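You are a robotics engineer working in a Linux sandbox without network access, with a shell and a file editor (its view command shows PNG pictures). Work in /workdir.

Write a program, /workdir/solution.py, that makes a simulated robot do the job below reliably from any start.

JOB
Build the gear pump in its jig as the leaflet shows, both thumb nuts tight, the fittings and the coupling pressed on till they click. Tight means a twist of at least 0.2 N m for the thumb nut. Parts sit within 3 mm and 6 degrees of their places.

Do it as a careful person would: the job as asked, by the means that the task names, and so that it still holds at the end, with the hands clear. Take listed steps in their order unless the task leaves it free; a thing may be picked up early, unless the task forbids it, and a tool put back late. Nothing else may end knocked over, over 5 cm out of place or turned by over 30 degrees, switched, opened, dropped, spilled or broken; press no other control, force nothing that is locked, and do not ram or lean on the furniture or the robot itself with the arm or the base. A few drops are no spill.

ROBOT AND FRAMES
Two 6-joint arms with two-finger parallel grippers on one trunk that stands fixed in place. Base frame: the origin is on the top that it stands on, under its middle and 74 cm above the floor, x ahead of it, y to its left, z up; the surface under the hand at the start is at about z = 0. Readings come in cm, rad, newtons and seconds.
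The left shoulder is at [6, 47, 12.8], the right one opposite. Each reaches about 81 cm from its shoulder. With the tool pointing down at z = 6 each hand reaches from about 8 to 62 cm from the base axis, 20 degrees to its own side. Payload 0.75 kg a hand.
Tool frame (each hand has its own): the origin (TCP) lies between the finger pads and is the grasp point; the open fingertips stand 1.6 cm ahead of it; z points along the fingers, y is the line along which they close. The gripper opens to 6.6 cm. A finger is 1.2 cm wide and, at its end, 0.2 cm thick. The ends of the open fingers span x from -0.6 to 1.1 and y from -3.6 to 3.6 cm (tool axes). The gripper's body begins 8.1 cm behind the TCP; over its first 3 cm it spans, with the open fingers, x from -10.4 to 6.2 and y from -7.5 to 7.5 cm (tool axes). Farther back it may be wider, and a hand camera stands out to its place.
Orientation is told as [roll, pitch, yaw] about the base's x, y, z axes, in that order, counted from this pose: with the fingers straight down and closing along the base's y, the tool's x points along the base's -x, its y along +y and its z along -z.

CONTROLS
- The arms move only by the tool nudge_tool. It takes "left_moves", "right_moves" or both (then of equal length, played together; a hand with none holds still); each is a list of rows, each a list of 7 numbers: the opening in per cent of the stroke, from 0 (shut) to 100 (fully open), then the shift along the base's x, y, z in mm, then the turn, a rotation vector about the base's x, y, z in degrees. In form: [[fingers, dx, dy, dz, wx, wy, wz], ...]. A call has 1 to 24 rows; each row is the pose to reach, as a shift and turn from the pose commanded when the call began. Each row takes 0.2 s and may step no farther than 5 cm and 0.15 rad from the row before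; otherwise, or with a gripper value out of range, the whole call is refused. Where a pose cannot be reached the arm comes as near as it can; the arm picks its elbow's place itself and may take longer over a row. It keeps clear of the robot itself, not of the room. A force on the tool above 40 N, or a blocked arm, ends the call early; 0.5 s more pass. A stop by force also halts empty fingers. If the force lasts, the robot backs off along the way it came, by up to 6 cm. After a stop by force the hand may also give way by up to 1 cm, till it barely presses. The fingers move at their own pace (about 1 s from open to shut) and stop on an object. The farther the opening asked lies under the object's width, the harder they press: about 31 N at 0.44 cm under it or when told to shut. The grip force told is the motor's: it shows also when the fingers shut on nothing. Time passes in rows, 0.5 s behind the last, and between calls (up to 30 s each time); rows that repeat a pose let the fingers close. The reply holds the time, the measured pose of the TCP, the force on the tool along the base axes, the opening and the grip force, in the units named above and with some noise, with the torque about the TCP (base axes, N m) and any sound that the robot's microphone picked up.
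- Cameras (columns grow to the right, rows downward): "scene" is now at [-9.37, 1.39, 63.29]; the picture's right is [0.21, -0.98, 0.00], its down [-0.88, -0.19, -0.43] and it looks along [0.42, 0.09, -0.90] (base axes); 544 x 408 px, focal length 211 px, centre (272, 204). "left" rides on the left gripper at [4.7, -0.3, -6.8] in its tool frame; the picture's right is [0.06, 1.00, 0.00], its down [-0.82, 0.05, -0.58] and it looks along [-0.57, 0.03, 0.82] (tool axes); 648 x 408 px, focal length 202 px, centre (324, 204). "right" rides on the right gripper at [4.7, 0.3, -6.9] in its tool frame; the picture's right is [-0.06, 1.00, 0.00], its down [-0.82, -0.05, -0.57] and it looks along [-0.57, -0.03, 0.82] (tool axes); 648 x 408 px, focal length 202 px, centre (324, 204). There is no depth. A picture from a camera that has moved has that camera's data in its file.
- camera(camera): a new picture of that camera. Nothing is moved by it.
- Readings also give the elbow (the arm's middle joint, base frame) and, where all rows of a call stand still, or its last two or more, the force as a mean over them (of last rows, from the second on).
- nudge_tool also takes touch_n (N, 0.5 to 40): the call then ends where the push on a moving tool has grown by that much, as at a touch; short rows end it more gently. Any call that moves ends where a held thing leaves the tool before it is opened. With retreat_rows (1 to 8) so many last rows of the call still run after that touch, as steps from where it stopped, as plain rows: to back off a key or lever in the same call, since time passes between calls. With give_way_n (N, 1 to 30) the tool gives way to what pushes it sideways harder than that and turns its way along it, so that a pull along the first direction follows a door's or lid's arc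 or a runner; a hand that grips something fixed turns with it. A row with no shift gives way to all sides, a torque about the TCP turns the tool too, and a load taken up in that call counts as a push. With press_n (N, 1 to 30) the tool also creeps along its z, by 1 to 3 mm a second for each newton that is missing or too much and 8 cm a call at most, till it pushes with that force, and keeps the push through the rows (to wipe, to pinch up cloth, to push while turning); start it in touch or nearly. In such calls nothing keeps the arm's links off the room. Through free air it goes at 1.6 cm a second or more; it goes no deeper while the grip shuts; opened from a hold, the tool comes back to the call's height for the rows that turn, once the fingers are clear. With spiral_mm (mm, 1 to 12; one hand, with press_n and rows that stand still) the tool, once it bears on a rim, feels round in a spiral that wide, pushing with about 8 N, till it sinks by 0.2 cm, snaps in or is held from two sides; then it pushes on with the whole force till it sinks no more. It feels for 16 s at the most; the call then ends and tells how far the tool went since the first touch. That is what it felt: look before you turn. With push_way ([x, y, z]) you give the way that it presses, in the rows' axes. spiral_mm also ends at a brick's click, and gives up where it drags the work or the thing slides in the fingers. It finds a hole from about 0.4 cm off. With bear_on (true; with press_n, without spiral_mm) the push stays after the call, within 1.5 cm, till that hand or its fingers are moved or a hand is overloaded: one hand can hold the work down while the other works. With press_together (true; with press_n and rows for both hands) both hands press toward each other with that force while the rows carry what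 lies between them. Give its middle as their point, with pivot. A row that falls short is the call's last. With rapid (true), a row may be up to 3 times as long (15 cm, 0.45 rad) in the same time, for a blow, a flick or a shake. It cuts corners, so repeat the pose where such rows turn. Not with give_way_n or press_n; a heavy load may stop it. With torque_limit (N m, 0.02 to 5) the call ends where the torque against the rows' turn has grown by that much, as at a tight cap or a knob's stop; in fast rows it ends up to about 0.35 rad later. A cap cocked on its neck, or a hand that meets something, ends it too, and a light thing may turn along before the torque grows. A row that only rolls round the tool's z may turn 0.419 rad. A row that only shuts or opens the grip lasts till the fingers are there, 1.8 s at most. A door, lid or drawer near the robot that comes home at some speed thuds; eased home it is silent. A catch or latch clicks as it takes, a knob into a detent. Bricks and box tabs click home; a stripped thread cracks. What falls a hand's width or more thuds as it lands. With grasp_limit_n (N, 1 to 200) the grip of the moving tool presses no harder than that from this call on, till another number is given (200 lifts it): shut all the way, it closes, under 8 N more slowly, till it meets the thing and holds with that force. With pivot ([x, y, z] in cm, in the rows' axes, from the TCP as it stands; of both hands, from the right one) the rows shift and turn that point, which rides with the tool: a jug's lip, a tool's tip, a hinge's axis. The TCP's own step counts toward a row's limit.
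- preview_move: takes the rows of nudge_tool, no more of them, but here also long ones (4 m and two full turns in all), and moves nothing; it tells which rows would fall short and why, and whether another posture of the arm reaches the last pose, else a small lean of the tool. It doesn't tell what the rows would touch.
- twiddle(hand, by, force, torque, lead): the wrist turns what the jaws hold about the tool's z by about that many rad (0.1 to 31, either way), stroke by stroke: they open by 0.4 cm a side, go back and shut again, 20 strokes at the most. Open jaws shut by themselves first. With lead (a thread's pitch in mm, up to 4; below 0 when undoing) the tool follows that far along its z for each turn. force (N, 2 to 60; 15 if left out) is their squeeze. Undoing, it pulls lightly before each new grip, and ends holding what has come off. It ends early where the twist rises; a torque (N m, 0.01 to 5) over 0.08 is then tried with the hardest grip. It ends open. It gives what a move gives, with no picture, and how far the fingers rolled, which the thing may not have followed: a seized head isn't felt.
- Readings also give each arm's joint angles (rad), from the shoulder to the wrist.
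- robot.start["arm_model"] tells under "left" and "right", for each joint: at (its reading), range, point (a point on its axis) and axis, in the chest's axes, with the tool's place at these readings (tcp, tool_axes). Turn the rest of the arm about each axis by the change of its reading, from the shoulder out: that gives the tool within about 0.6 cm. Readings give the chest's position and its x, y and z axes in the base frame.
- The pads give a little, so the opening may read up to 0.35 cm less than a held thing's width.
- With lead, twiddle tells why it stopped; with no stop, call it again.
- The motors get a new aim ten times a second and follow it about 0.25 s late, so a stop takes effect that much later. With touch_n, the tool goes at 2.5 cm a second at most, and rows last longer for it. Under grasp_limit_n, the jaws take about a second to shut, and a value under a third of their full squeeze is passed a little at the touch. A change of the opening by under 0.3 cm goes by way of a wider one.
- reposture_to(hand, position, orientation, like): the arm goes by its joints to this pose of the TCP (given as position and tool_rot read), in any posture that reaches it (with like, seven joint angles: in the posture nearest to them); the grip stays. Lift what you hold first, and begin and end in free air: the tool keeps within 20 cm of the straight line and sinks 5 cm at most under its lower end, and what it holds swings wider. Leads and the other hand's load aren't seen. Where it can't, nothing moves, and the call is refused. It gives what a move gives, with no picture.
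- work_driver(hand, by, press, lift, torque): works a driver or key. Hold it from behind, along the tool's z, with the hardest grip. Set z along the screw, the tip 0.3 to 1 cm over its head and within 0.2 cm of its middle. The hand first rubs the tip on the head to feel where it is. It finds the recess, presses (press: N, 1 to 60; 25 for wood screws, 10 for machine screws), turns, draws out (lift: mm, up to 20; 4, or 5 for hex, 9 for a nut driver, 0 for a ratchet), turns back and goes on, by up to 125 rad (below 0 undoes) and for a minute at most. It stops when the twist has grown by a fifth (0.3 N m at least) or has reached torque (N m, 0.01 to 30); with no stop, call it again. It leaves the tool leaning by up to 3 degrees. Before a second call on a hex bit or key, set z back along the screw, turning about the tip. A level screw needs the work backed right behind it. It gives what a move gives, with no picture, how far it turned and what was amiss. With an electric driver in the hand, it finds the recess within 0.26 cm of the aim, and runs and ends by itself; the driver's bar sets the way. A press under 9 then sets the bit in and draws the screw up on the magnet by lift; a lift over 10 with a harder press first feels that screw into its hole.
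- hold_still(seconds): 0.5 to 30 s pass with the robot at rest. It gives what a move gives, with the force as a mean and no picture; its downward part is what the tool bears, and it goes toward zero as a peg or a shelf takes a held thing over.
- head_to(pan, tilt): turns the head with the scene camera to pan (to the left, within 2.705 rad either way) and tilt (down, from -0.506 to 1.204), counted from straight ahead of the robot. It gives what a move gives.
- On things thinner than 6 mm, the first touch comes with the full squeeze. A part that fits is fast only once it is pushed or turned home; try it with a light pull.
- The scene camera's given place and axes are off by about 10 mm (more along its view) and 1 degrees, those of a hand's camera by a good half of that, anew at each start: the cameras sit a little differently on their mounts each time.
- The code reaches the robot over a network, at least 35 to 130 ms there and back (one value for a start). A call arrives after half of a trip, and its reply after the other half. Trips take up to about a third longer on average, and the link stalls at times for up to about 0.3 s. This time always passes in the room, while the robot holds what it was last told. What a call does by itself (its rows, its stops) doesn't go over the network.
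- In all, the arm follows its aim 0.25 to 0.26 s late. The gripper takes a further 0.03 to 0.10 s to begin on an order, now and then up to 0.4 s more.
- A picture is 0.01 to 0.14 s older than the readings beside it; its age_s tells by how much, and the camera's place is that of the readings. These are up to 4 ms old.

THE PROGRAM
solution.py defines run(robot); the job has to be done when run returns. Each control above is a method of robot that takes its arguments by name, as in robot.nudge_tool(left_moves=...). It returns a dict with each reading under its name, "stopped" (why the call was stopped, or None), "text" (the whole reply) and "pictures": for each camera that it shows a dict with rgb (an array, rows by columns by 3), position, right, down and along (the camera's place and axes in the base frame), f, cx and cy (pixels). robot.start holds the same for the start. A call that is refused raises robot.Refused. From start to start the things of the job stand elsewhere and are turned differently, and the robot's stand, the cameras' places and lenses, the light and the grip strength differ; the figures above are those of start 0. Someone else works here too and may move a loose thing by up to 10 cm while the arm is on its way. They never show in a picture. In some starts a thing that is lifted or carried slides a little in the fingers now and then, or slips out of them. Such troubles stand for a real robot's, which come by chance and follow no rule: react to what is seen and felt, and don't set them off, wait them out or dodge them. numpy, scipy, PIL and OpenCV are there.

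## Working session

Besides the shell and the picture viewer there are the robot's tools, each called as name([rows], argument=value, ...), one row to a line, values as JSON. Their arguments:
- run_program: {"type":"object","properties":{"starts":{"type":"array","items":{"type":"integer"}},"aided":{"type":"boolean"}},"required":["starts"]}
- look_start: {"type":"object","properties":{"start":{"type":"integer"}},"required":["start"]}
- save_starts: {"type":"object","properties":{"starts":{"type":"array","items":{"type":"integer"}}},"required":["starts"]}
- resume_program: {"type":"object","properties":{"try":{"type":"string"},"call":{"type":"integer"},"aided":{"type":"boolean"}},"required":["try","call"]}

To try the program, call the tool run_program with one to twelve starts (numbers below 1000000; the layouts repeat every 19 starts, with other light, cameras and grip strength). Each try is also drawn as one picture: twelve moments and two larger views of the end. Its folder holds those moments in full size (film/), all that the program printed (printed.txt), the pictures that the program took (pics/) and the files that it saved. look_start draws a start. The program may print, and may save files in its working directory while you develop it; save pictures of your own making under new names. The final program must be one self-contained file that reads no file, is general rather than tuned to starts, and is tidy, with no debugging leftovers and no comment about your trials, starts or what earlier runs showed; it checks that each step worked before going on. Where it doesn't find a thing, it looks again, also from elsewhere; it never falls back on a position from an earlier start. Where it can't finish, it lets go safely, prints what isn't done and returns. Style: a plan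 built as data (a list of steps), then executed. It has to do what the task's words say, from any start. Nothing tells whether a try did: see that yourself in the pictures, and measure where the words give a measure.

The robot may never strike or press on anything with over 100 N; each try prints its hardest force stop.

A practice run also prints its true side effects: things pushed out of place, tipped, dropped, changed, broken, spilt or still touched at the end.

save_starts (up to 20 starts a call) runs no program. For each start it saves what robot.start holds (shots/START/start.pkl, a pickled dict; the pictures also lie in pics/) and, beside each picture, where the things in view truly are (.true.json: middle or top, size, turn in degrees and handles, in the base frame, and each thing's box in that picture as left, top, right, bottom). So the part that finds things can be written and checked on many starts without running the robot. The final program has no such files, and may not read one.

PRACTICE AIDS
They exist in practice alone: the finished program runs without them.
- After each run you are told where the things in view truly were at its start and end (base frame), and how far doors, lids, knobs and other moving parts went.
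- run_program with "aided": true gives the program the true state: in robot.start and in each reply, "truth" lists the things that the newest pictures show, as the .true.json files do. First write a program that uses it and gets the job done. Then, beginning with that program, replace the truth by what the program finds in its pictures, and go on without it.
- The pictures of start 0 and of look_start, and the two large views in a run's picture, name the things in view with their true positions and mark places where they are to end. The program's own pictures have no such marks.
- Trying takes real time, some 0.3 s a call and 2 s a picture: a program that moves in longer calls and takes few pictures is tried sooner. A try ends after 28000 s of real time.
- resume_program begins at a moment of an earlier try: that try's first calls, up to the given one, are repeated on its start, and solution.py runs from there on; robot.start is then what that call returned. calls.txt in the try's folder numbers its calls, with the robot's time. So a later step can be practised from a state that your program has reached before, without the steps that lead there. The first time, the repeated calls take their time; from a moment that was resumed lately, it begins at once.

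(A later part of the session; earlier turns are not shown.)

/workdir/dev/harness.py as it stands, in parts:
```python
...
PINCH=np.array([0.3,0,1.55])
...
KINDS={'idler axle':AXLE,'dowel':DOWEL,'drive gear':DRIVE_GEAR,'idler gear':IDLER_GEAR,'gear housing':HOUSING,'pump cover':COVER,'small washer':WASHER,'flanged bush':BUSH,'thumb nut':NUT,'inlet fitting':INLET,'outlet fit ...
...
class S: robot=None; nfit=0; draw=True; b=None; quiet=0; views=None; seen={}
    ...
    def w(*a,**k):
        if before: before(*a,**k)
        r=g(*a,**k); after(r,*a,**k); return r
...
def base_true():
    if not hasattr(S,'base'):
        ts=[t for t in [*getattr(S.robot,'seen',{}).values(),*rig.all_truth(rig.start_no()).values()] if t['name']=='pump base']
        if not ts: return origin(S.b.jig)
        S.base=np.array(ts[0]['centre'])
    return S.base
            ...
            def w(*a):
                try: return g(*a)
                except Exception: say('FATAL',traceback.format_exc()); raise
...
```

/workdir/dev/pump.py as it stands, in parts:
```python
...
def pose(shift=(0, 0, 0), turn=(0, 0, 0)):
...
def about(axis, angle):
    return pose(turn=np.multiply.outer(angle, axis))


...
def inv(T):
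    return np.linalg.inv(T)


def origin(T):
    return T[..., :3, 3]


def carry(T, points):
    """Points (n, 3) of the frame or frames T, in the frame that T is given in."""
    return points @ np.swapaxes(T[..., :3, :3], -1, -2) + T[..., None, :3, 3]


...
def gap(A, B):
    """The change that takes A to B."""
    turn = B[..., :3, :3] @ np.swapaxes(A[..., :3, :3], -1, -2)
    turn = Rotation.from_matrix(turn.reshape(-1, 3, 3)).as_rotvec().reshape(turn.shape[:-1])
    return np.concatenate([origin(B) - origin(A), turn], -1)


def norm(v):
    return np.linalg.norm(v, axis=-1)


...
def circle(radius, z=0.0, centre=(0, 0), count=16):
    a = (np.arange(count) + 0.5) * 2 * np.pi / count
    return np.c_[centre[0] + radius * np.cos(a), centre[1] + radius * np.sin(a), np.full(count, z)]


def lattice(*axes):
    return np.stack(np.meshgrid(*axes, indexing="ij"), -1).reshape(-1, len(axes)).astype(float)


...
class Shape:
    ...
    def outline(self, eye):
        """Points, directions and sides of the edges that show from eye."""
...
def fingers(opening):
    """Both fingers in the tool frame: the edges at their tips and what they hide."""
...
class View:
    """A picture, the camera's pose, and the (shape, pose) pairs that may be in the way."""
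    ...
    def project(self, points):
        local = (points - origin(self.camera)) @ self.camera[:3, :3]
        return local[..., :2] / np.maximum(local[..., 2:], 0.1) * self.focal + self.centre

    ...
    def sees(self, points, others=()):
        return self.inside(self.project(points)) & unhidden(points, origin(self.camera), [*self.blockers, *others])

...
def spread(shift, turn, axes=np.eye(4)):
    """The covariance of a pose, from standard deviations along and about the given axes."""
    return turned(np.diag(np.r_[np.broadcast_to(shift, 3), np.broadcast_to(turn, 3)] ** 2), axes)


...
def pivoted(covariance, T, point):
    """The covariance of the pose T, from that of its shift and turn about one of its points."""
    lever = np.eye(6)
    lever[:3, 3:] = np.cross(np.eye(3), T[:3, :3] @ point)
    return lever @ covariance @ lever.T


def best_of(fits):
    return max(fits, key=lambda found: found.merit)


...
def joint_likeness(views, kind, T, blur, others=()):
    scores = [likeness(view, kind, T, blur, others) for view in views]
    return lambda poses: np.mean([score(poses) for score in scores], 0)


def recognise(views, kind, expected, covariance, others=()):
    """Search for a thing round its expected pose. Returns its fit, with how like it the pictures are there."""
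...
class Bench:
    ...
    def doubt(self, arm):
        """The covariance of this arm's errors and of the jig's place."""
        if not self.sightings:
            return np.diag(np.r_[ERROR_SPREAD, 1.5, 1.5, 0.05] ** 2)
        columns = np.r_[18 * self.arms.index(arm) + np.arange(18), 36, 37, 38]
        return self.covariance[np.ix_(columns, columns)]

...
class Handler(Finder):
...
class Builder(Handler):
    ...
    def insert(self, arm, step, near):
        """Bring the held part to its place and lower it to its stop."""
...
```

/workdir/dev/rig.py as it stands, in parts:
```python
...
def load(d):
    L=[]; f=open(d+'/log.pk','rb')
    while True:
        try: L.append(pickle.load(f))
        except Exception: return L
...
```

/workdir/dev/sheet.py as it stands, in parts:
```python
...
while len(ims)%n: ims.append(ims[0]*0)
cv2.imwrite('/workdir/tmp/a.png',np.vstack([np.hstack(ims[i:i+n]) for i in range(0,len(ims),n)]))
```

```bash
cd /workdir; grep -n -B8 -A10 "TROUBLE c686" runs/026_start10/dbg.txt | cut -c1-190; grep TIGHTEN runs/026_start10/dbg.txt | cut -c1-250; grep -B3 -A3 "TROUBLE c56" runs/026_start17/dbg.txt | cut -c1-190; cat > tmp/tr.py <<'E'
import sys,pickle; sys.path.insert(0,'dev')
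import numpy as np
def it(d):
    f=open(d+'/log.pk','rb')
    while True:
        try: yield pickle.load(f)
        except Exception: return
last=None
for n,(name,kw,r,tag) in enumerate(it('runs/'+sys.argv[1])):
    ts=[(np.round(t['centre'],1).tolist(),t['tilt']) for t in r.get('truth') or [] if t['name']==sys.argv[2]]
    if ts and ts!=last: print(n,r.get('t'),ts); last=ts
E
python tmp/tr.py 026_start10 'thumb nut' | head -30
```

```text
454-  #230 c681 check bush [-0.2 0.3 0.5 1.7 -1.3 -0.1] n75 merit 1.19 err [-0.6 -1.1 0.2] tilt 2/0
455-  accept True 0.00 0.00
456-  TRUTH flanged bush [0.1 1.5] z [4.7, 6.7] yaw 2.0 tilt 0
457-== c681 10 thumb nut t 1016 cpu 131 04:13
458-  hold thumb nut [8.0 -26.8 0.0] -> [26.7 -0.8 6.7] right 0.1 leans 0 0 yaws -90 -105
459-  #231 c683 measure thumb nut [1.7 -0.0 -0.1 -0.0 -0.0 0.0] n73 merit 1.55 err [-1.7 -0.0 -0.1] tilt 0/0
460-  hold thumb nut [8.2 -26.8 -0.0] -> [26.7 -0.8 6.7] right 0.1 leans 0 0 yaws -90 -105
461-  #232 c686 measure thumb nut [0.0 0.0 0.0 -0.0 -0.0 -0.0] n109 merit 0.01 err [7.3 -67.0 -0.1] tilt 0/0
462:TROUBLE c686 the thumb nut is not where it was
463-== c686 recover t 1023 cpu 132 04:13
464-  #235 c692 INSPECT thumb nut at [8.2 -26.8 1.2] -> [11.5 -28.7 0.6] merit 0.14 sup 0.12 n317 err [48.3 -86.2 3.4] tilt 40/0 cpu 153
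465-  spot thumb nut 0.99 [7.2 -20.0 0.0] 0
466-  #238 c709 INSPECT thumb nut at [7.2 -20.0 0.0] -> [7.3 -20.1 -0.1] merit 1.37 sup 0.86 n329 err [-1.1 0.0 -1.0] tilt 0/0 cpu 165
467-  hold thumb nut [7.3 -20.1 -0.1] -> [26.7 -0.8 6.7] right 0.1 leans 0 0 yaws -103 -135
468-  #239 c711 measure thumb nut [-0.0 -0.0 0.2 -0.0 -0.0 0.0] n73 merit 1.55 err [-1.1 0.0 -0.8] tilt 0/0
469-  hold thumb nut [7.3 -20.1 -0.1] -> [26.7 -0.8 6.7] right 0.1 leans 0 0 yaws -103 -135
470-  #240 c714 measure thumb nut [-0.3 -0.0 0.2 0.1 0.0 -0.0] n110 merit 1.21 err [-1.4 -0.0 -0.5] tilt 0/0
471-  c715 settle [-0.8 0.4 -5.8 -0.0 -0.1 0.1]
472-  c716 lower [0.4 0.5 -0.3 -0.3 0.1 -0.1] z 1.72 F [0.7 1.8 4.9] w 4.51
  TIGHTEN True 1.020:-0.23 1.016:0.20 1.038:0.35 1.071:0.30 1.093:0.43 1.123:0.43
  TIGHTEN True 0.950:-0.17 0.948:0.19 0.961:0.36 0.989:0.45 1.017:0.48
== c53 0 idler axle t 109 cpu 24 03:51
  hold idler axle [-1.0 36.2 0.0] -> [36.7 -7.7 1.8] left 4.6 leans 22 22 yaws 60 -45
  #18 c56 measure idler axle [3.2 25.7 0.8 -0.0 0.0 -0.0] n40 merit 0.29 err [-299.3 414.5 0.8] tilt 0/0
TROUBLE c56 the idler axle is not where it was
== c56 recover t 130 cpu 25 03:51
  #21 c62 INSPECT idler axle at [-1.0 36.2 1.9] -> [1.8 38.8 0.7] merit 0.35 sup 0.11 n103 err [-284.1 413.1 4.5] tilt 30/0 cpu 34
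  spot idler axle 0.02 [-5.5 42.2 0.0] 0
0 0.0 [([8.1, -26.6, 1.2], 0), ([0.8, -32.4, 1.2], 0)]
684 1021.7 [([7.2, -19.9, 1.2], 0), ([0.8, -32.4, 1.2], 0)]
718 1114.5 [([7.2, -20.2, 3.6], 1), ([0.8, -32.4, 1.2], 0)]
719 1117.6 [([26.3, -0.8, 10.0], 1), ([0.8, -32.4, 1.2], 0)]
720 1118.8 [([26.7, -0.2, 9.0], 0), ([0.8, -32.4, 1.2], 0)]
722 1120.8 [([26.8, -0.6, 8.5], 0), ([0.8, -32.4, 1.2], 0)]
723 1121.8 [([26.8, -0.8, 8.3], 1), ([0.8, -32.4, 1.2], 0)]
724 None [([26.8, -0.8, 8.2], 1), ([0.8, -32.4, 1.2], 0)]
725 1123.5 [([26.7, -0.7, 8.2], 1), ([0.8, -32.4, 1.2], 0)]
727 1125.4 [([26.6, -0.6, 8.1], 1), ([0.8, -32.4, 1.2], 0)]
728 1126.4 [([26.6, -0.5, 7.9], 1), ([0.8, -32.4, 1.2], 0)]
730 1128.3 [([26.6, -0.5, 7.9], 0), ([0.8, -32.4, 1.2], 0)]
732 1133.5 [([26.6, -0.5, 7.8], 0), ([0.8, -32.4, 1.2], 0)]
733 1134.6 [([26.5, -0.5, 7.8], 0), ([0.8, -32.4, 1.2], 0)]
737 1141.1 [([26.5, -0.6, 7.8], 0), ([0.8, -32.4, 1.2], 0)]
738 1146.5 [([26.6, -0.6, 7.8], 0), ([0.8, -32.4, 1.2], 0)]
739 1150.2 [([26.5, -0.6, 7.7], 0), ([0.8, -32.4, 1.2], 0)]
745 1163.5 [([26.5, -0.5, 7.6], 0), ([0.8, -32.4, 1.2], 0)]
746 1167.3 [([26.5, -0.6, 7.6], 0), ([0.8, -32.4, 1.2], 0)]
752 1180.3 [([26.5, -0.5, 7.5], 0), ([0.8, -32.4, 1.2], 0)]
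753 1184.1 [([26.5, -0.6, 7.5], 0), ([0.8, -32.4, 1.2], 0)]
759 1197.2 [([26.5, -0.5, 7.4], 0), ([0.8, -32.4, 1.2], 0)]
760 1200.9 [([26.5, -0.6, 7.4], 0), ([0.8, -32.4, 1.2], 0)]
766 1215.5 [([26.6, -0.5, 7.3], 0), ([0.8, -32.4, 1.2], 0)]
767 1219.3 [([26.5, -0.6, 7.3], 0), ([0.8, -32.4, 1.2], 0)]
773 1232.3 [([26.6, -0.5, 7.2], 0), ([0.8, -32.4, 1.2], 0)]
774 1234.0 [([26.5, -0.6, 7.2], 0), ([0.8, -32.4, 1.2], 0)]
791 1255.2 [([26.5, -0.6, 7.2], 0), ([0.9, -32.4, 1.2], 0)]
792 1256.5 [([26.5, -0.6, 7.2], 0), ([1.0, -32.6, 3.6], 0)]
793 1259.8 [([26.5, -0.6, 7.2], 0), ([26.4, -11.3, 9.9], 1)]
```

```bash
cd /workdir; mkdir -p tmp/old26 tmp/held; cat tmp/src_026/*.py > tmp/old26/pump.py; cat > tmp/mk_held.py <<'E'
import sys,os,pickle; sys.path.insert(0,'/workdir/dev'); sys.path.insert(0,'/workdir/tmp/old26')
os.environ['OPENBLAS_NUM_THREADS']='1'
import pump,rig
from pump import *
cv2.setNumThreads(1)
run=sys.argv[1]; f=open('/workdir/runs/'+run+'/log.pk','rb')
class Fake:
    class Refused(Exception): pass
    start=pickle.load(f)[2]; n=0; truth=None; ahead=None
    def __getattr__(s,name):
        def call(**kw):
            if name=='nudge_tool':
                rows=np.array(kw.get('left_moves') or kw.get('right_moves')); P=np.r_[pose()[None],pose(rows[:,1:4]/10,np.radians(rows[:,4:]))]; g=gap(P[:-1],P[1:]); m=3 if kw.get('rapid') else 1
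                if norm(g[:,:3]).max()>5*m or norm(g[:,3:]).max()>.15*m: print('refused',Fake.n,rows.round(1)); Fake.n+=1; raise Fake.Refused('x')
            Fake.n+=1
            try: e=pickle.load(f)
            except Exception: raise SystemExit('end')
            if e[0]!=name: raise SystemExit(f'diverged at {Fake.n}')
            if e[2].get('truth'): Fake.truth=e[2]['truth']
            return e[2]
        return call
out=[]; pick=[0]
g=Handler.measure_held
def mh(b,view,arm):
    t=arm.load
    rec=dict(n=Fake.n,pick=pick[0],kind=t.kind.name,pose=t.pose.copy(),doubt=t.doubt.copy(),tool=arm.tool,mount=arm.mount,opening=arm.opening,jig=b.jig,truth=Fake.truth,
        pic=dict(rgb=view.rgb,f=view.focal,cx=view.centre[0]+.5,cy=view.centre[1]+.5),things=[(x.kind.name,x.pose,x.fitted) for x in b.things],grasped=pick[1])
    g(b,view,arm); rec['after']=t.pose.copy(); out.append(rec)
Handler.measure_held=mh
gr=Handler.grasp
def grasp(b,thing,*a):
    r=gr(b,thing,*a); pick[:]=[pick[0]+1,(thing.pose.copy(),thing.doubt.copy())]; return r
Handler.grasp=grasp
try: pump.run(Fake())
except SystemExit as e: print(e)
pickle.dump(out,open(f'/workdir/tmp/held/{run}.pk','wb')); print(run,len(out),Fake.n)
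E
(for r in 10 4 11; do python tmp/mk_held.py 026_start$r; done > tmp/o1.txt 2>&1 &
for r in 12 17 18; do python tmp/mk_held.py 026_start$r; done > tmp/o2.txt 2>&1; wait); grep -v "^Fitting" tmp/o1.txt tmp/o2.txt | cut -c1-200
```

```text
Still running in the background as job /tmp/bash_jobs.1000/bb4c25238b3d (pid 8615).
```

```bash
cd /workdir; grep -v "^Fitting" tmp/o1.txt tmp/o2.txt | cut -c1-200
```

```text
tmp/o1.txt:The pump is built.
tmp/o1.txt:026_start10 57 970
tmp/o1.txt:refused 604 [[  0.   -7.6   4.8  -0.6  -1.3   3.9   1.9]
tmp/o1.txt: [  0.  -22.4  24.    6.7   1.4   8.    7.1]
tmp/o1.txt: [  0.  -33.2  54.9  30.7   8.8   8.8  13.8]
tmp/o1.txt: [  0.  -28.4  85.9  72.7  19.2   3.6  18.3]
tmp/o1.txt: [  0.  -16.4  97.5 101.2  25.   -1.9  18.5]
tmp/o1.txt: [  0.    2.  102.1 129.7  29.5  -8.7  16.5]
tmp/o1.txt: [  0.   25.1  98.3 154.8  32.1 -15.9  12.3]]
tmp/o1.txt:Stopped: the thumb nut could not be fitted. Not fitted: thumb nut, thumb nut, inlet fitting, outlet fitting, coupling.
tmp/o1.txt:026_start4 37 742
tmp/o1.txt:Stopped: the thumb nut could not be fitted. Not fitted: thumb nut, thumb nut, inlet fitting, outlet fitting, coupling.
tmp/o1.txt:026_start11 23 469
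tmp/o2.txt:refused 343 [[   0.    -8.8  -12.1   -5.4   -0.6   -0.2   -1.2]
tmp/o2.txt: [   0.   -27.9  -40.9  -15.6   -1.4   -0.8   -2.3]
tmp/o2.txt: [   0.   -56.6  -85.4  -30.5   -2.5   -1.9   -3.1]
tmp/o2.txt: [   0.   -93.6 -144.1  -49.2   -3.7   -3.6   -4. ]
tmp/o2.txt: [   0.  -111.6 -173.   -58.    -4.3   -4.5   -4.4]
tmp/o2.txt: [   0.  -130.8 -204.   -67.3   -4.9   -5.5   -4.8]
tmp/o2.txt: [   0.  -151.1 -236.8  -77.1   -5.6   -6.6   -5.3]
tmp/o2.txt: [   0.  -172.2 -271.3  -87.4   -6.2   -7.7   -5.8]]
tmp/o2.txt:Stopped: the thumb nut could not be fitted. Not fitted: thumb nut, thumb nut, inlet fitting, outlet fitting, coupling.
tmp/o2.txt:026_start12 30 537
tmp/o2.txt:Stopped: the thumb nut could not be fitted. Not fitted: thumb nut, thumb nut, inlet fitting, outlet fitting, coupling.
tmp/o2.txt:026_start17 38 686
tmp/o2.txt:Stopped: the idler axle could not be fitted. Not fitted: idler axle, dowel, dowel, drive gear, idler gear, housing, cover, washer, washer, bush, thumb nut, thumb nut, inlet fitting, outlet 
tmp/o2.txt:026_start18 0 308
```

```bash
cd /workdir; cat > dev/held.py <<'E'
"""Offline access to the recorded looks at held parts."""
import sys,os,glob; sys.path.insert(0,'/workdir/dev')
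from harness import *
K={k.name:k for k in KINDS.values()}
def recs(pat='*'):
    for p in sorted(glob.glob(f'/workdir/tmp/held/{pat}.pk')):
        for r in pickle.load(open(p,'rb')):
            r['run']=os.path.basename(p)[:-3]; r['k']=K[r['kind']]; yield r
def hview(r):
    return View(r['pic'],r['tool']@r['mount'],[(fingers(r['opening']),r['tool'])])
def true_of(r):
    base=[t for t in r['truth'] if t['name']=='pump base']
    shift=(origin(r['jig'])-base[0]['centre'])*[1,1,0] if base else np.zeros(3)
    c=origin(r['tool']@pose(PINCH)); ts=[t for t in r['truth'] if KINDS.get(t['name']) is r['k']]
    t=min(ts,key=lambda t:norm(c-shift-t['centre']))
    return carry(inv(r['tool']),(np.array(t['centre'])+shift)[None])[0],min(t['tilt'],180-t['tilt'])
def crop(r,Ts=(),label='',R=42,size=336):
    v=hview(r); k=r['k']; u=np.round(v.project(carry(r['tool']@r['grasped'][0],k.middle[None]))[0])
    im=cv2.resize(cv2.getRectSubPix(v.rgb[:,:,::-1].copy(),(2*R,2*R),tuple(u+.5)),(size,size),interpolation=cv2.INTER_CUBIC)
    for T,col in zip(Ts,[(0,255,0),(0,0,255),(255,0,255)]):
        T=r['tool']@T; w=carry(T,k.shape.outline(origin(inv(T)@v.camera))[0])
        for q in v.project(w[v.sees(w)]): cv2.circle(im,tuple(np.round(((q-u-.5+R)*size/2/R-.5)).astype(int).tolist()),1,col,-1)
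    im=im[::-1,::-1].copy(); cv2.putText(im,f"{r['run'][9:]} c{r['n']} "+label,(4,16),0,0.5,(0,255,255),1); return im
def sheet(ims,n=5,path='/workdir/tmp/a.png'):
    ims=list(ims)
    while len(ims)%n: ims.append(ims[0]*0)
    cv2.imwrite(path,np.vstack([np.hstack(ims[i:i+n]) for i in range(0,len(ims),n)]))
E
cat > tmp/h1.py <<'E'
from held import *
want={('10',64),('10',198),('12',68),('17',118),('17',150),('4',93),('11',337),('4',572),('12',342),('10',455)}
R=[r for r in recs() if (r['run'][9:],r['n']) in want]
ims=[]
for g in (R[:5],R[5:]): ims+=[crop(r) for r in g]+[crop(r,[r['pose'],r['after']]) for r in g]
sheet(ims)
E
PYTHONPATH=dev python tmp/h1.py
```

```text
Traceback (most recent call last):
  File "/workdir/tmp/h1.py", line 1, in <module>
    from held import *
  File "/workdir/dev/held.py", line 3, in <module>
    from harness import *
  File "/workdir/dev/harness.py", line 4, in <module>
    import pump, rig
  File "/workdir/dev/pump.py", line 11, in <module>
    import cv2
ModuleNotFoundError: No module named 'cv2'
```

View /workdir/tmp/a.png

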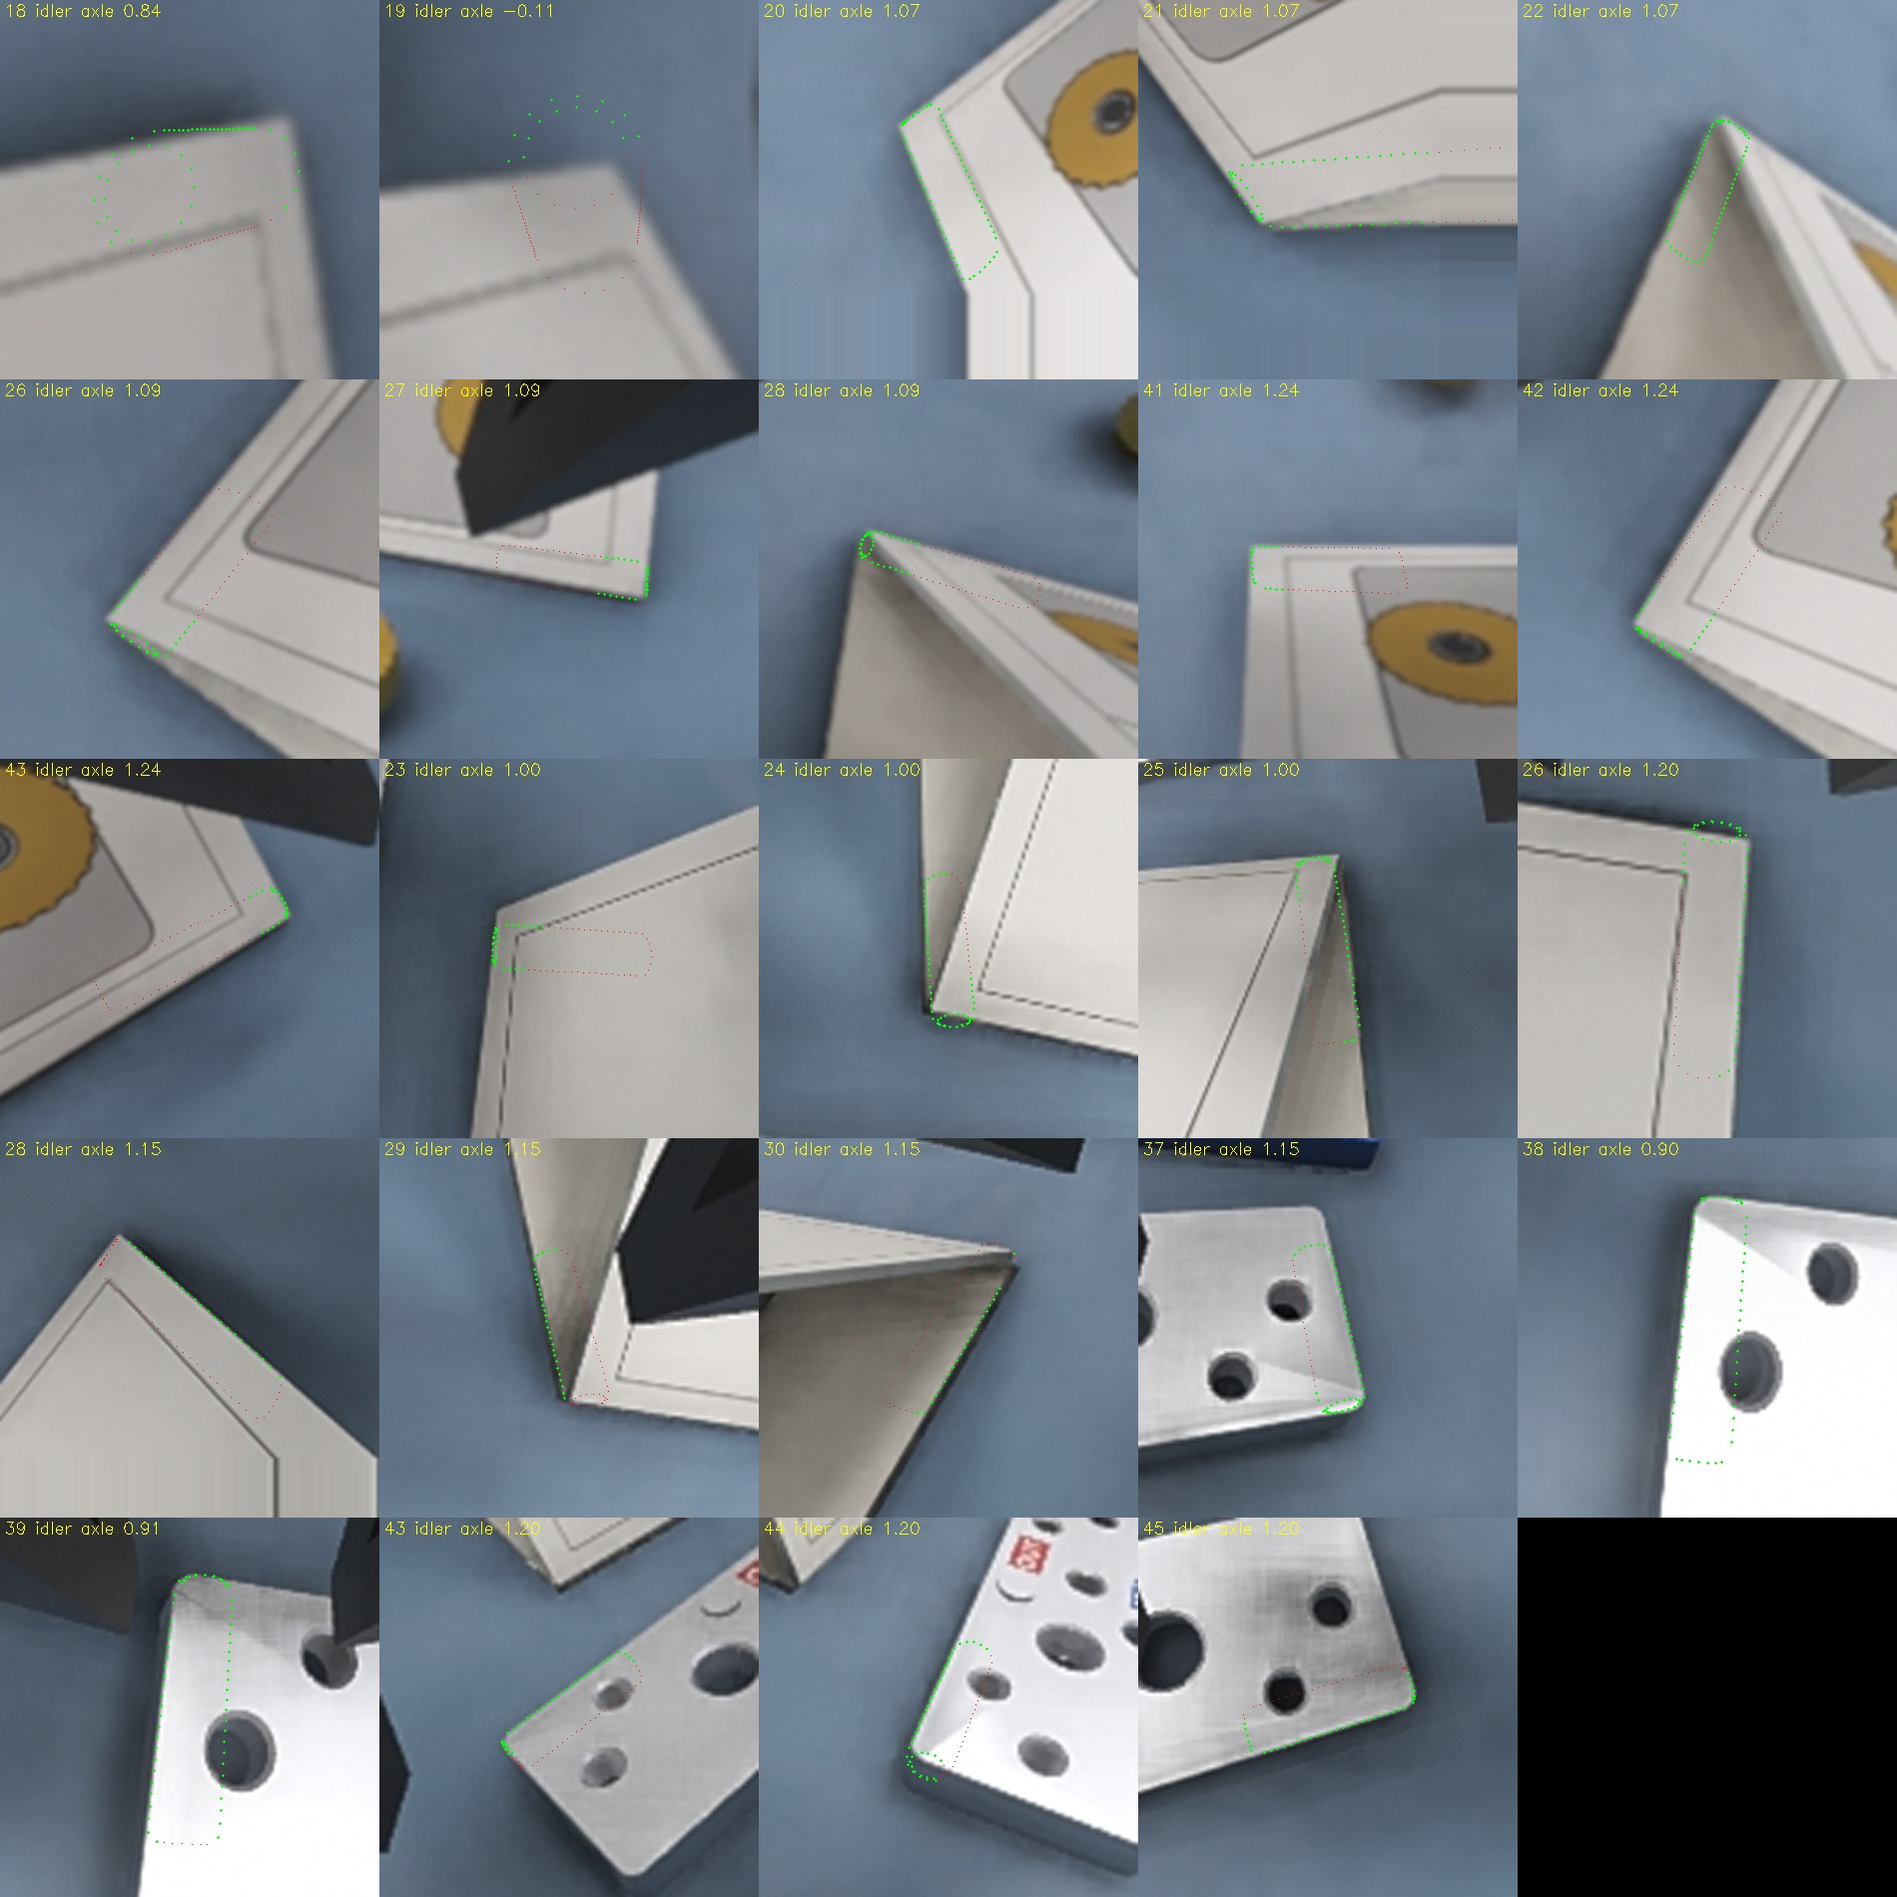

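```bash
cd /workdir; echo $PYTHONPATH; cat > py <<'E'
#!/bin/sh
PYTHONPATH=/workdir/dev:/workdir/tmp:$PYTHONPATH OPENBLAS_NUM_THREADS=1 exec python "$@"
E
chmod +x py; ./py tmp/h1.py && echo ok
```

```text
ok
```

View /workdir/tmp/a.png

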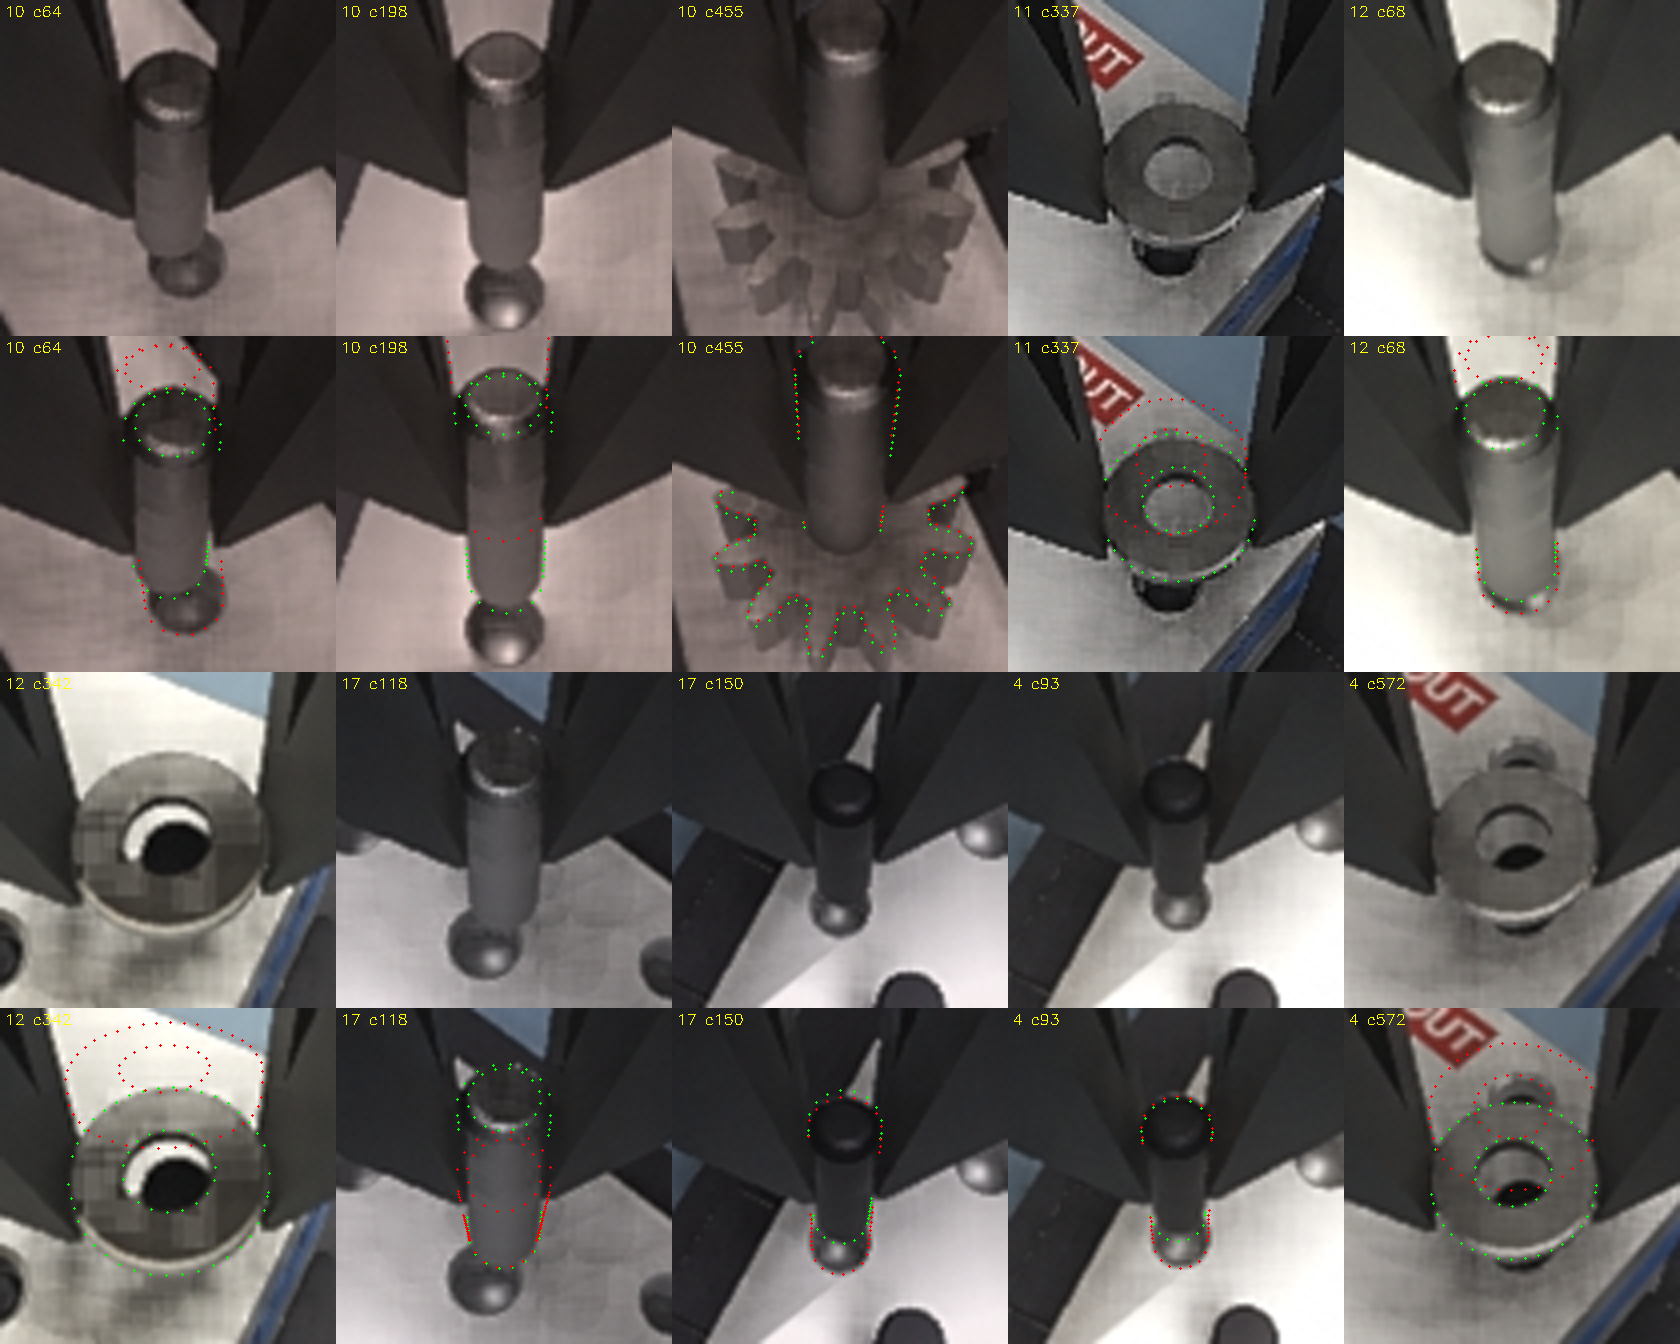

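```bash
cd /workdir; cat > tmp/h2.py <<'E'
from held import *
import itertools,collections
def tview(r): return View(r['pic'],r['mount'],[(fingers(r['opening']),pose())])
def bare(k):
    b=replace(k,marks=[]); b.silhouette=lambda eye: []; return b
def gauge(views,kind,T,doubt,wide=False):
    k=bare(kind); pinch=pose(kind.pinch)
    creep=spread((0.04,0.01,0.04),(0.003,0.01,0.005))
    firm=recognise(views,k,T,doubt+creep)
    shifts=pose(lattice(np.arange(-0.8,0.81,0.07),[0],np.arange(-0.8,1.5,0.07))); cands=[]
    for a in np.arange(-20,21)*0.08 if wide else np.arange(-4,5)*0.08:
        P=pinch@about(Y,a)@inv(pinch)@firm.pose; poses=shifts@P
        s=joint_likeness(views,k,P,1.0)(poses)-0.05*abs(a)-0.03*norm(origin(shifts))
        cands.append((s.max(),poses[np.argmax(s)]))
    cands=sorted(cands,key=lambda c:-c[0])[:3]
    fits=[recognise(views,k,P,pivoted(spread((0.08,0.02,0.08),(0.01,0.05,0.01)),P,kind.middle)) for _,P in cands]
    return firm,best_of(fits)
def picks():
    for key,g in itertools.groupby(recs(),lambda r:(r['run'],r['pick'])):
        yield list(g)
def foot_err(kind,A,B):
    d=(origin(A)-origin(B))*10; a=np.degrees(np.arccos(np.clip(A[:3,2]@B[:3,2],-1,1))); return f'{f(d)} {a:.0f}d'
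if __name__=='__main__':
  rng=np.random.default_rng(0)
  for g in picks():
    r=g[0]; k=r['k']; T,D=r['grasped']; views=[tview(x) for x in g[:2]]
    t0=time.time(); firm,slid=gauge(views,k,T,D); t0=time.time()-t0
    pin=pose(k.pinch); dz=rng.uniform(0.2,0.8)*(0.25 if k is WASHER else 1); da=rng.normal()*0.1; dx=rng.normal()*0.15
    T2=pose((-dx,0,-dz))@pin@about(Y,-da)@inv(pin)@firm.pose
    f2,s2=gauge(views,k,T2,D)
    print(r['run'][9:],r['n'],k.name[:9],f'firm {firm.merit:.2f} s{firm.support:.2f} | slid {slid.merit-firm.merit:+.2f} {foot_err(k,slid.pose,firm.pose)} || dz{dz*10:.0f} firm {f2.merit:.2f} slid {s2.merit-f2.merit:+.2f} {foot_err(k,s2.pose,firm.pose)}',flush=True)
E
./py tmp/h2.py
```

```text
10 64 idler axl firm 0.52 s0.74 | slid -0.01 [0.2 0.0 -0.8] 0d || dz6 firm 0.49 slid +0.03 [-1.6 -0.1 3.8] 1d
10 177 idler axl firm 0.69 s0.93 | slid +0.07 [1.1 -0.0 -1.7] 8d || dz2 firm 0.78 slid -0.01 [0.9 -0.0 -1.6] 6d
10 198 idler axl firm 0.41 s0.56 | slid +0.05 [-1.1 -0.1 3.3] 5d || dz6 firm 0.35 slid +0.10 [-0.6 -0.1 1.9] 4d
10 300 idler axl firm 0.60 s0.54 | slid +0.18 [-3.3 0.2 1.4] 5d || dz8 firm 0.64 slid +0.13 [-2.2 0.3 -0.2] 5d
10 334 idler axl firm 0.75 s0.77 | slid +0.14 [4.3 0.0 18.2] 19d || dz7 firm 0.63 slid +0.22 [4.0 -0.1 12.1] 14d
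10 359 idler axl firm 0.37 s0.65 | slid +0.07 [4.5 0.0 3.9] 13d || dz3 firm 0.33 slid +0.09 [-2.6 -0.1 6.6] 3d
10 392 dowel firm 0.58 s0.90 | slid +0.17 [-3.3 0.2 9.0] 4d || dz4 firm 0.41 slid +0.30 [-2.1 0.2 5.6] 2d
10 422 dowel firm 0.81 s0.96 | slid +0.08 [-1.2 0.1 3.8] 4d || dz3 firm 0.80 slid +0.08 [-1.4 0.1 4.2] 4d
10 455 drive gea firm 0.33 s0.66 | slid +0.03 [0.6 -0.5 2.6] 4d || dz6 firm 0.29 slid +0.09 [0.7 -0.8 0.9] 3d
10 481 idler gea firm 0.64 s0.45 | slid +0.01 [-0.8 -0.0 0.5] 2d || dz8 firm 0.02 slid +0.64 [-0.8 -0.0 0.7] 1d
10 521 housing firm 0.71 s0.60 | slid +0.01 [-1.1 0.0 0.7] 0d || dz6 firm 0.52 slid +0.19 [-0.1 -0.0 0.0] 0d
10 562 cover firm 0.78 s0.61 | slid +0.04 [0.8 -0.0 -0.6] 0d || dz6 firm 0.57 slid +0.24 [0.6 -0.1 -0.5] 1d
10 599 washer firm 0.62 s0.75 | slid +0.00 [-3.0 0.3 4.9] 6d || dz1 firm 0.60 slid +0.00 [-0.2 -0.0 0.2] 1d
10 629 washer firm 0.49 s0.76 | slid -0.01 [-0.3 -0.1 0.5] 1d || dz1 firm 0.46 slid +0.03 [0.0 -0.0 -0.0] 0d
10 655 bush firm 0.63 s0.82 | slid -0.00 [0.1 -0.0 0.0] 0d || dz6 firm 0.52 slid +0.11 [-0.0 -0.0 0.2] 0d
10 721 thumb nut firm 0.64 s0.84 | slid +0.00 [0.1 0.0 0.0] 0d || dz7 firm 0.18 slid +0.47 [0.2 0.1 -0.1] 1d
10 795 thumb nut firm 0.64 s0.77 | slid +0.01 [-0.7 0.0 0.5] 1d || dz3 firm 0.61 slid +0.04 [-0.5 0.1 0.2] 1d
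10 870 inlet fit firm 0.54 s0.83 | slid +0.03 [-1.3 -0.2 3.0] 1d || dz3 firm 0.53 slid +0.04 [-2.1 -0.3 4.7] 2d
10 905 outlet fi firm 0.55 s0.79 | slid +0.07 [-2.2 -0.2 5.7] 2d || dz4 firm 0.52 slid +0.09 [-1.3 -0.2 3.7] 2d
10 936 coupling firm 0.73 s0.83 | slid +0.05 [-0.6 -0.1 4.0] 7d || dz7 firm 0.43 slid +0.34 [-0.5 -0.0 2.4] 4d
11 71 idler axl firm 0.77 s0.92 | slid +0.04 [-1.4 0.2 4.2] 3d || dz4 firm 0.41 slid +0.40 [-1.1 0.1 3.2] 2d
11 100 dowel firm 0.55 s0.80 | slid +0.13 [-1.7 0.1 4.3] 2d || dz5 firm 0.54 slid +0.15 [-3.0 0.2 9.2] 6d
11 129 dowel firm 0.74 s0.94 | slid +0.09 [-1.3 0.2 5.2] 8d || dz3 firm 0.55 slid +0.26 [-1.1 0.3 4.1] 5d
11 157 drive gea firm 0.66 s0.93 | slid +0.00 [-0.2 0.1 0.9] 0d || dz3 firm 0.67 slid +0.01 [-0.1 0.1 1.0] 1d
11 181 idler gea firm 0.57 s0.69 | slid +0.01 [-1.9 -0.1 2.5] 2d || dz5 firm 0.11 slid +0.46 [-1.1 -0.1 1.3] 1d
11 211 housing firm 0.80 s0.72 | slid +0.00 [0.0 -0.0 -0.0] 0d || dz8 firm 0.31 slid +0.50 [-0.0 -0.0 -0.1] 0d
11 250 cover firm 0.77 s0.68 | slid +0.03 [-0.9 0.0 0.8] 0d || dz7 firm 0.20 slid +0.61 [-1.0 0.1 0.9] 0d
11 273 cover firm 0.71 s0.61 | slid +0.11 [-0.2 0.5 1.9] 1d || dz7 firm 0.46 slid +0.32 [-1.1 0.5 2.7] 1d
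11 311 washer firm 0.56 s0.79 | slid +0.04 [-1.4 -0.1 2.5] 3d || dz2 firm 0.53 slid +0.06 [-1.8 -0.1 3.2] 5d
11 337 washer firm 0.59 s0.83 | slid +0.03 [-2.2 -0.2 4.2] 2d || dz2 firm 0.57 slid +0.05 [-1.4 -0.1 2.6] 2d
11 382 bush firm 0.63 s0.84 | slid +0.01 [-0.6 -0.1 1.4] 0d || dz2 firm 0.60 slid +0.04 [-0.4 -0.0 1.1] 1d
12 65 idler axl firm 0.55 s0.79 | slid +0.07 [-3.0 0.1 8.0] 5d || dz8 firm 0.20 slid +0.35 [0.0 -0.1 -0.1] 0d
12 118 dowel firm 0.57 s0.77 | slid +0.12 [-2.7 0.2 10.2] 9d || dz7 firm 0.31 slid +0.35 [-1.9 0.1 7.2] 6d
12 143 dowel firm 0.75 s0.85 | slid +0.04 [-0.9 0.2 4.8] 10d || dz3 firm 0.66 slid +0.15 [-0.5 0.1 2.0] 3d
12 171 drive gea firm 0.69 s0.88 | slid +0.00 [0.1 0.0 0.1] 0d || dz4 firm 0.57 slid +0.12 [0.1 0.1 -0.0] 0d
12 205 idler gea firm 0.71 s0.85 | slid +0.00 [-1.4 -0.0 2.1] 0d || dz8 firm 0.02 slid +0.70 [-0.5 0.0 0.7] 0d
12 239 housing firm 0.80 s0.63 | slid +0.04 [-0.9 0.1 0.6] 1d || dz6 firm 0.25 slid +0.55 [0.0 0.0 0.1] 1d
12 276 cover firm 0.86 s0.70 | slid +0.00 [-0.0 -0.0 0.0] 0d || dz2 firm 0.86 slid -0.00 [-0.1 -0.0 0.1] 1d
12 313 washer firm 0.62 s0.74 | slid +0.00 [-0.3 0.0 0.5] 1d || dz2 firm 0.60 slid +0.03 [-0.2 -0.0 0.2] 2d
12 372 washer firm 0.56 s0.69 | slid +0.01 [-2.4 0.1 3.6] 6d || dz1 firm 0.55 slid +0.02 [-1.9 0.0 2.9] 8d
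12 404 washer firm 0.66 s0.87 | slid +0.02 [-2.5 -0.0 3.9] 8d || dz2 firm 0.64 slid +0.03 [-1.5 0.0 2.5] 4d
12 429 bush firm 0.77 s0.88 | slid +0.01 [-0.5 -0.0 -0.4] 3d || dz3 firm 0.72 slid +0.06 [-0.4 -0.0 -0.2] 3d
12 449 bush firm 0.69 s0.76 | slid +0.02 [-0.2 0.0 0.5] 0d || dz3 firm 0.68 slid +0.03 [-0.2 0.0 0.5] 0d
17 118 idler axl firm 0.37 s0.70 | slid +0.01 [-5.5 -0.1 13.9] 10d || dz5 firm 0.24 slid +0.18 [-2.9 -0.2 8.6] 5d
17 150 dowel firm 0.44 s0.91 | slid +0.09 [2.4 0.1 6.8] 11d || dz4 firm 0.39 slid +0.15 [-3.5 -0.2 8.8] 3d
17 211 dowel firm 0.78 s0.95 | slid +0.08 [-1.0 -0.1 1.8] 0d || dz6 firm 0.39 slid +0.48 [-4.0 -0.2 6.1] 3d
17 232 dowel firm 0.39 s0.92 | slid +0.14 [1.9 0.0 8.7] 12d || dz5 firm 0.26 slid +0.20 [4.8 0.1 0.1] 8d
17 332 dowel firm 0.40 s0.85 | slid +0.10 [-1.4 -0.2 3.0] 1d || dz3 firm 0.44 slid +0.03 [-4.1 -0.3 10.1] 4d
17 381 dowel firm 0.53 s0.65 | slid +0.15 [-1.3 -0.0 2.9] 1d || dz2 firm 0.54 slid +0.12 [-2.5 -0.0 6.6] 5d
17 409 drive gea firm 0.44 s0.81 | slid +0.04 [-0.7 -0.3 2.0] 1d || dz7 firm 0.38 slid +0.10 [-0.8 -0.3 2.3] 1d
17 434 idler gea firm 0.59 s0.69 | slid -0.01 [-0.8 -0.1 0.9] 1d || dz2 firm 0.56 slid +0.02 [0.0 -0.0 -0.1] 0d
17 465 housing firm 0.80 s0.67 | slid +0.00 [0.2 -0.1 -0.2] 1d || dz6 firm 0.64 slid +0.16 [0.2 -0.1 -0.2] 1d
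17 503 cover firm 0.82 s0.69 | slid +0.01 [-0.1 -0.0 -0.1] 1d || dz7 firm 0.58 slid +0.27 [-0.1 -0.1 -0.2] 1d
17 546 washer firm 0.62 s0.73 | slid +0.07 [-2.2 -0.1 3.7] 4d || dz1 firm 0.54 slid +0.15 [-2.5 -0.1 4.1] 4d
17 571 washer firm 0.57 s0.77 | slid +0.04 [-1.9 -0.1 3.2] 4d || dz2 firm 0.56 slid +0.05 [-2.2 -0.1 3.7] 5d
17 596 bush firm 0.63 s0.82 | slid +0.03 [-0.4 -0.1 0.9] 0d || dz7 firm 0.32 slid +0.35 [-0.8 -0.0 1.4] 0d
4 65 idler axl firm 0.59 s0.79 | slid +0.08 [-1.6 -0.1 4.5] 2d || dz4 firm 0.32 slid +0.35 [-1.4 -0.1 3.8] 2d
4 93 dowel firm 0.47 s0.92 | slid +0.22 [1.1 -0.1 12.2] 15d || dz3 firm 0.47 slid +0.23 [3.7 0.1 4.7] 11d
4 171 dowel firm 0.42 s0.66 | slid +0.10 [-1.9 -0.1 3.8] 2d || dz6 firm 0.35 slid +0.20 [-2.1 -0.1 4.3] 2d
4 349 drive gea firm 0.52 s0.83 | slid +0.01 [-0.3 -0.0 1.9] 1d || dz6 firm 0.32 slid +0.22 [-0.7 -0.0 3.5] 2d
4 378 idler gea firm 0.54 s0.65 | slid +0.02 [-0.6 0.0 0.8] 1d || dz3 firm 0.52 slid +0.03 [-0.9 -0.0 1.2] 1d
4 417 housing firm 0.78 s0.68 | slid +0.01 [-0.1 -0.0 -0.0] 0d || dz3 firm 0.78 slid +0.00 [-0.0 -0.0 -0.0] 0d
4 503 cover firm 0.85 s0.62 | slid +0.01 [0.3 -0.0 -0.2] 1d || dz5 firm 0.65 slid +0.20 [0.3 -0.0 -0.1] 1d
4 543 washer firm 0.48 s0.73 | slid +0.03 [-3.0 -0.1 4.7] 6d || dz1 firm 0.45 slid +0.06 [-2.3 -0.1 3.5] 4d
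4 570 washer firm 0.56 s0.85 | slid +0.01 [-1.0 0.0 1.7] 2d || dz2 firm 0.54 slid +0.04 [-0.3 0.0 0.7] 0d
4 630 washer firm 0.58 s0.84 | slid +0.01 [-1.5 -0.0 2.8] 4d || dz2 firm 0.53 slid +0.06 [-1.5 -0.0 2.9] 3d
4 653 bush firm 0.67 s0.82 | slid +0.02 [-0.6 0.0 1.0] 0d || dz4 firm 0.63 slid +0.08 [-0.2 0.1 0.6] 0d
```

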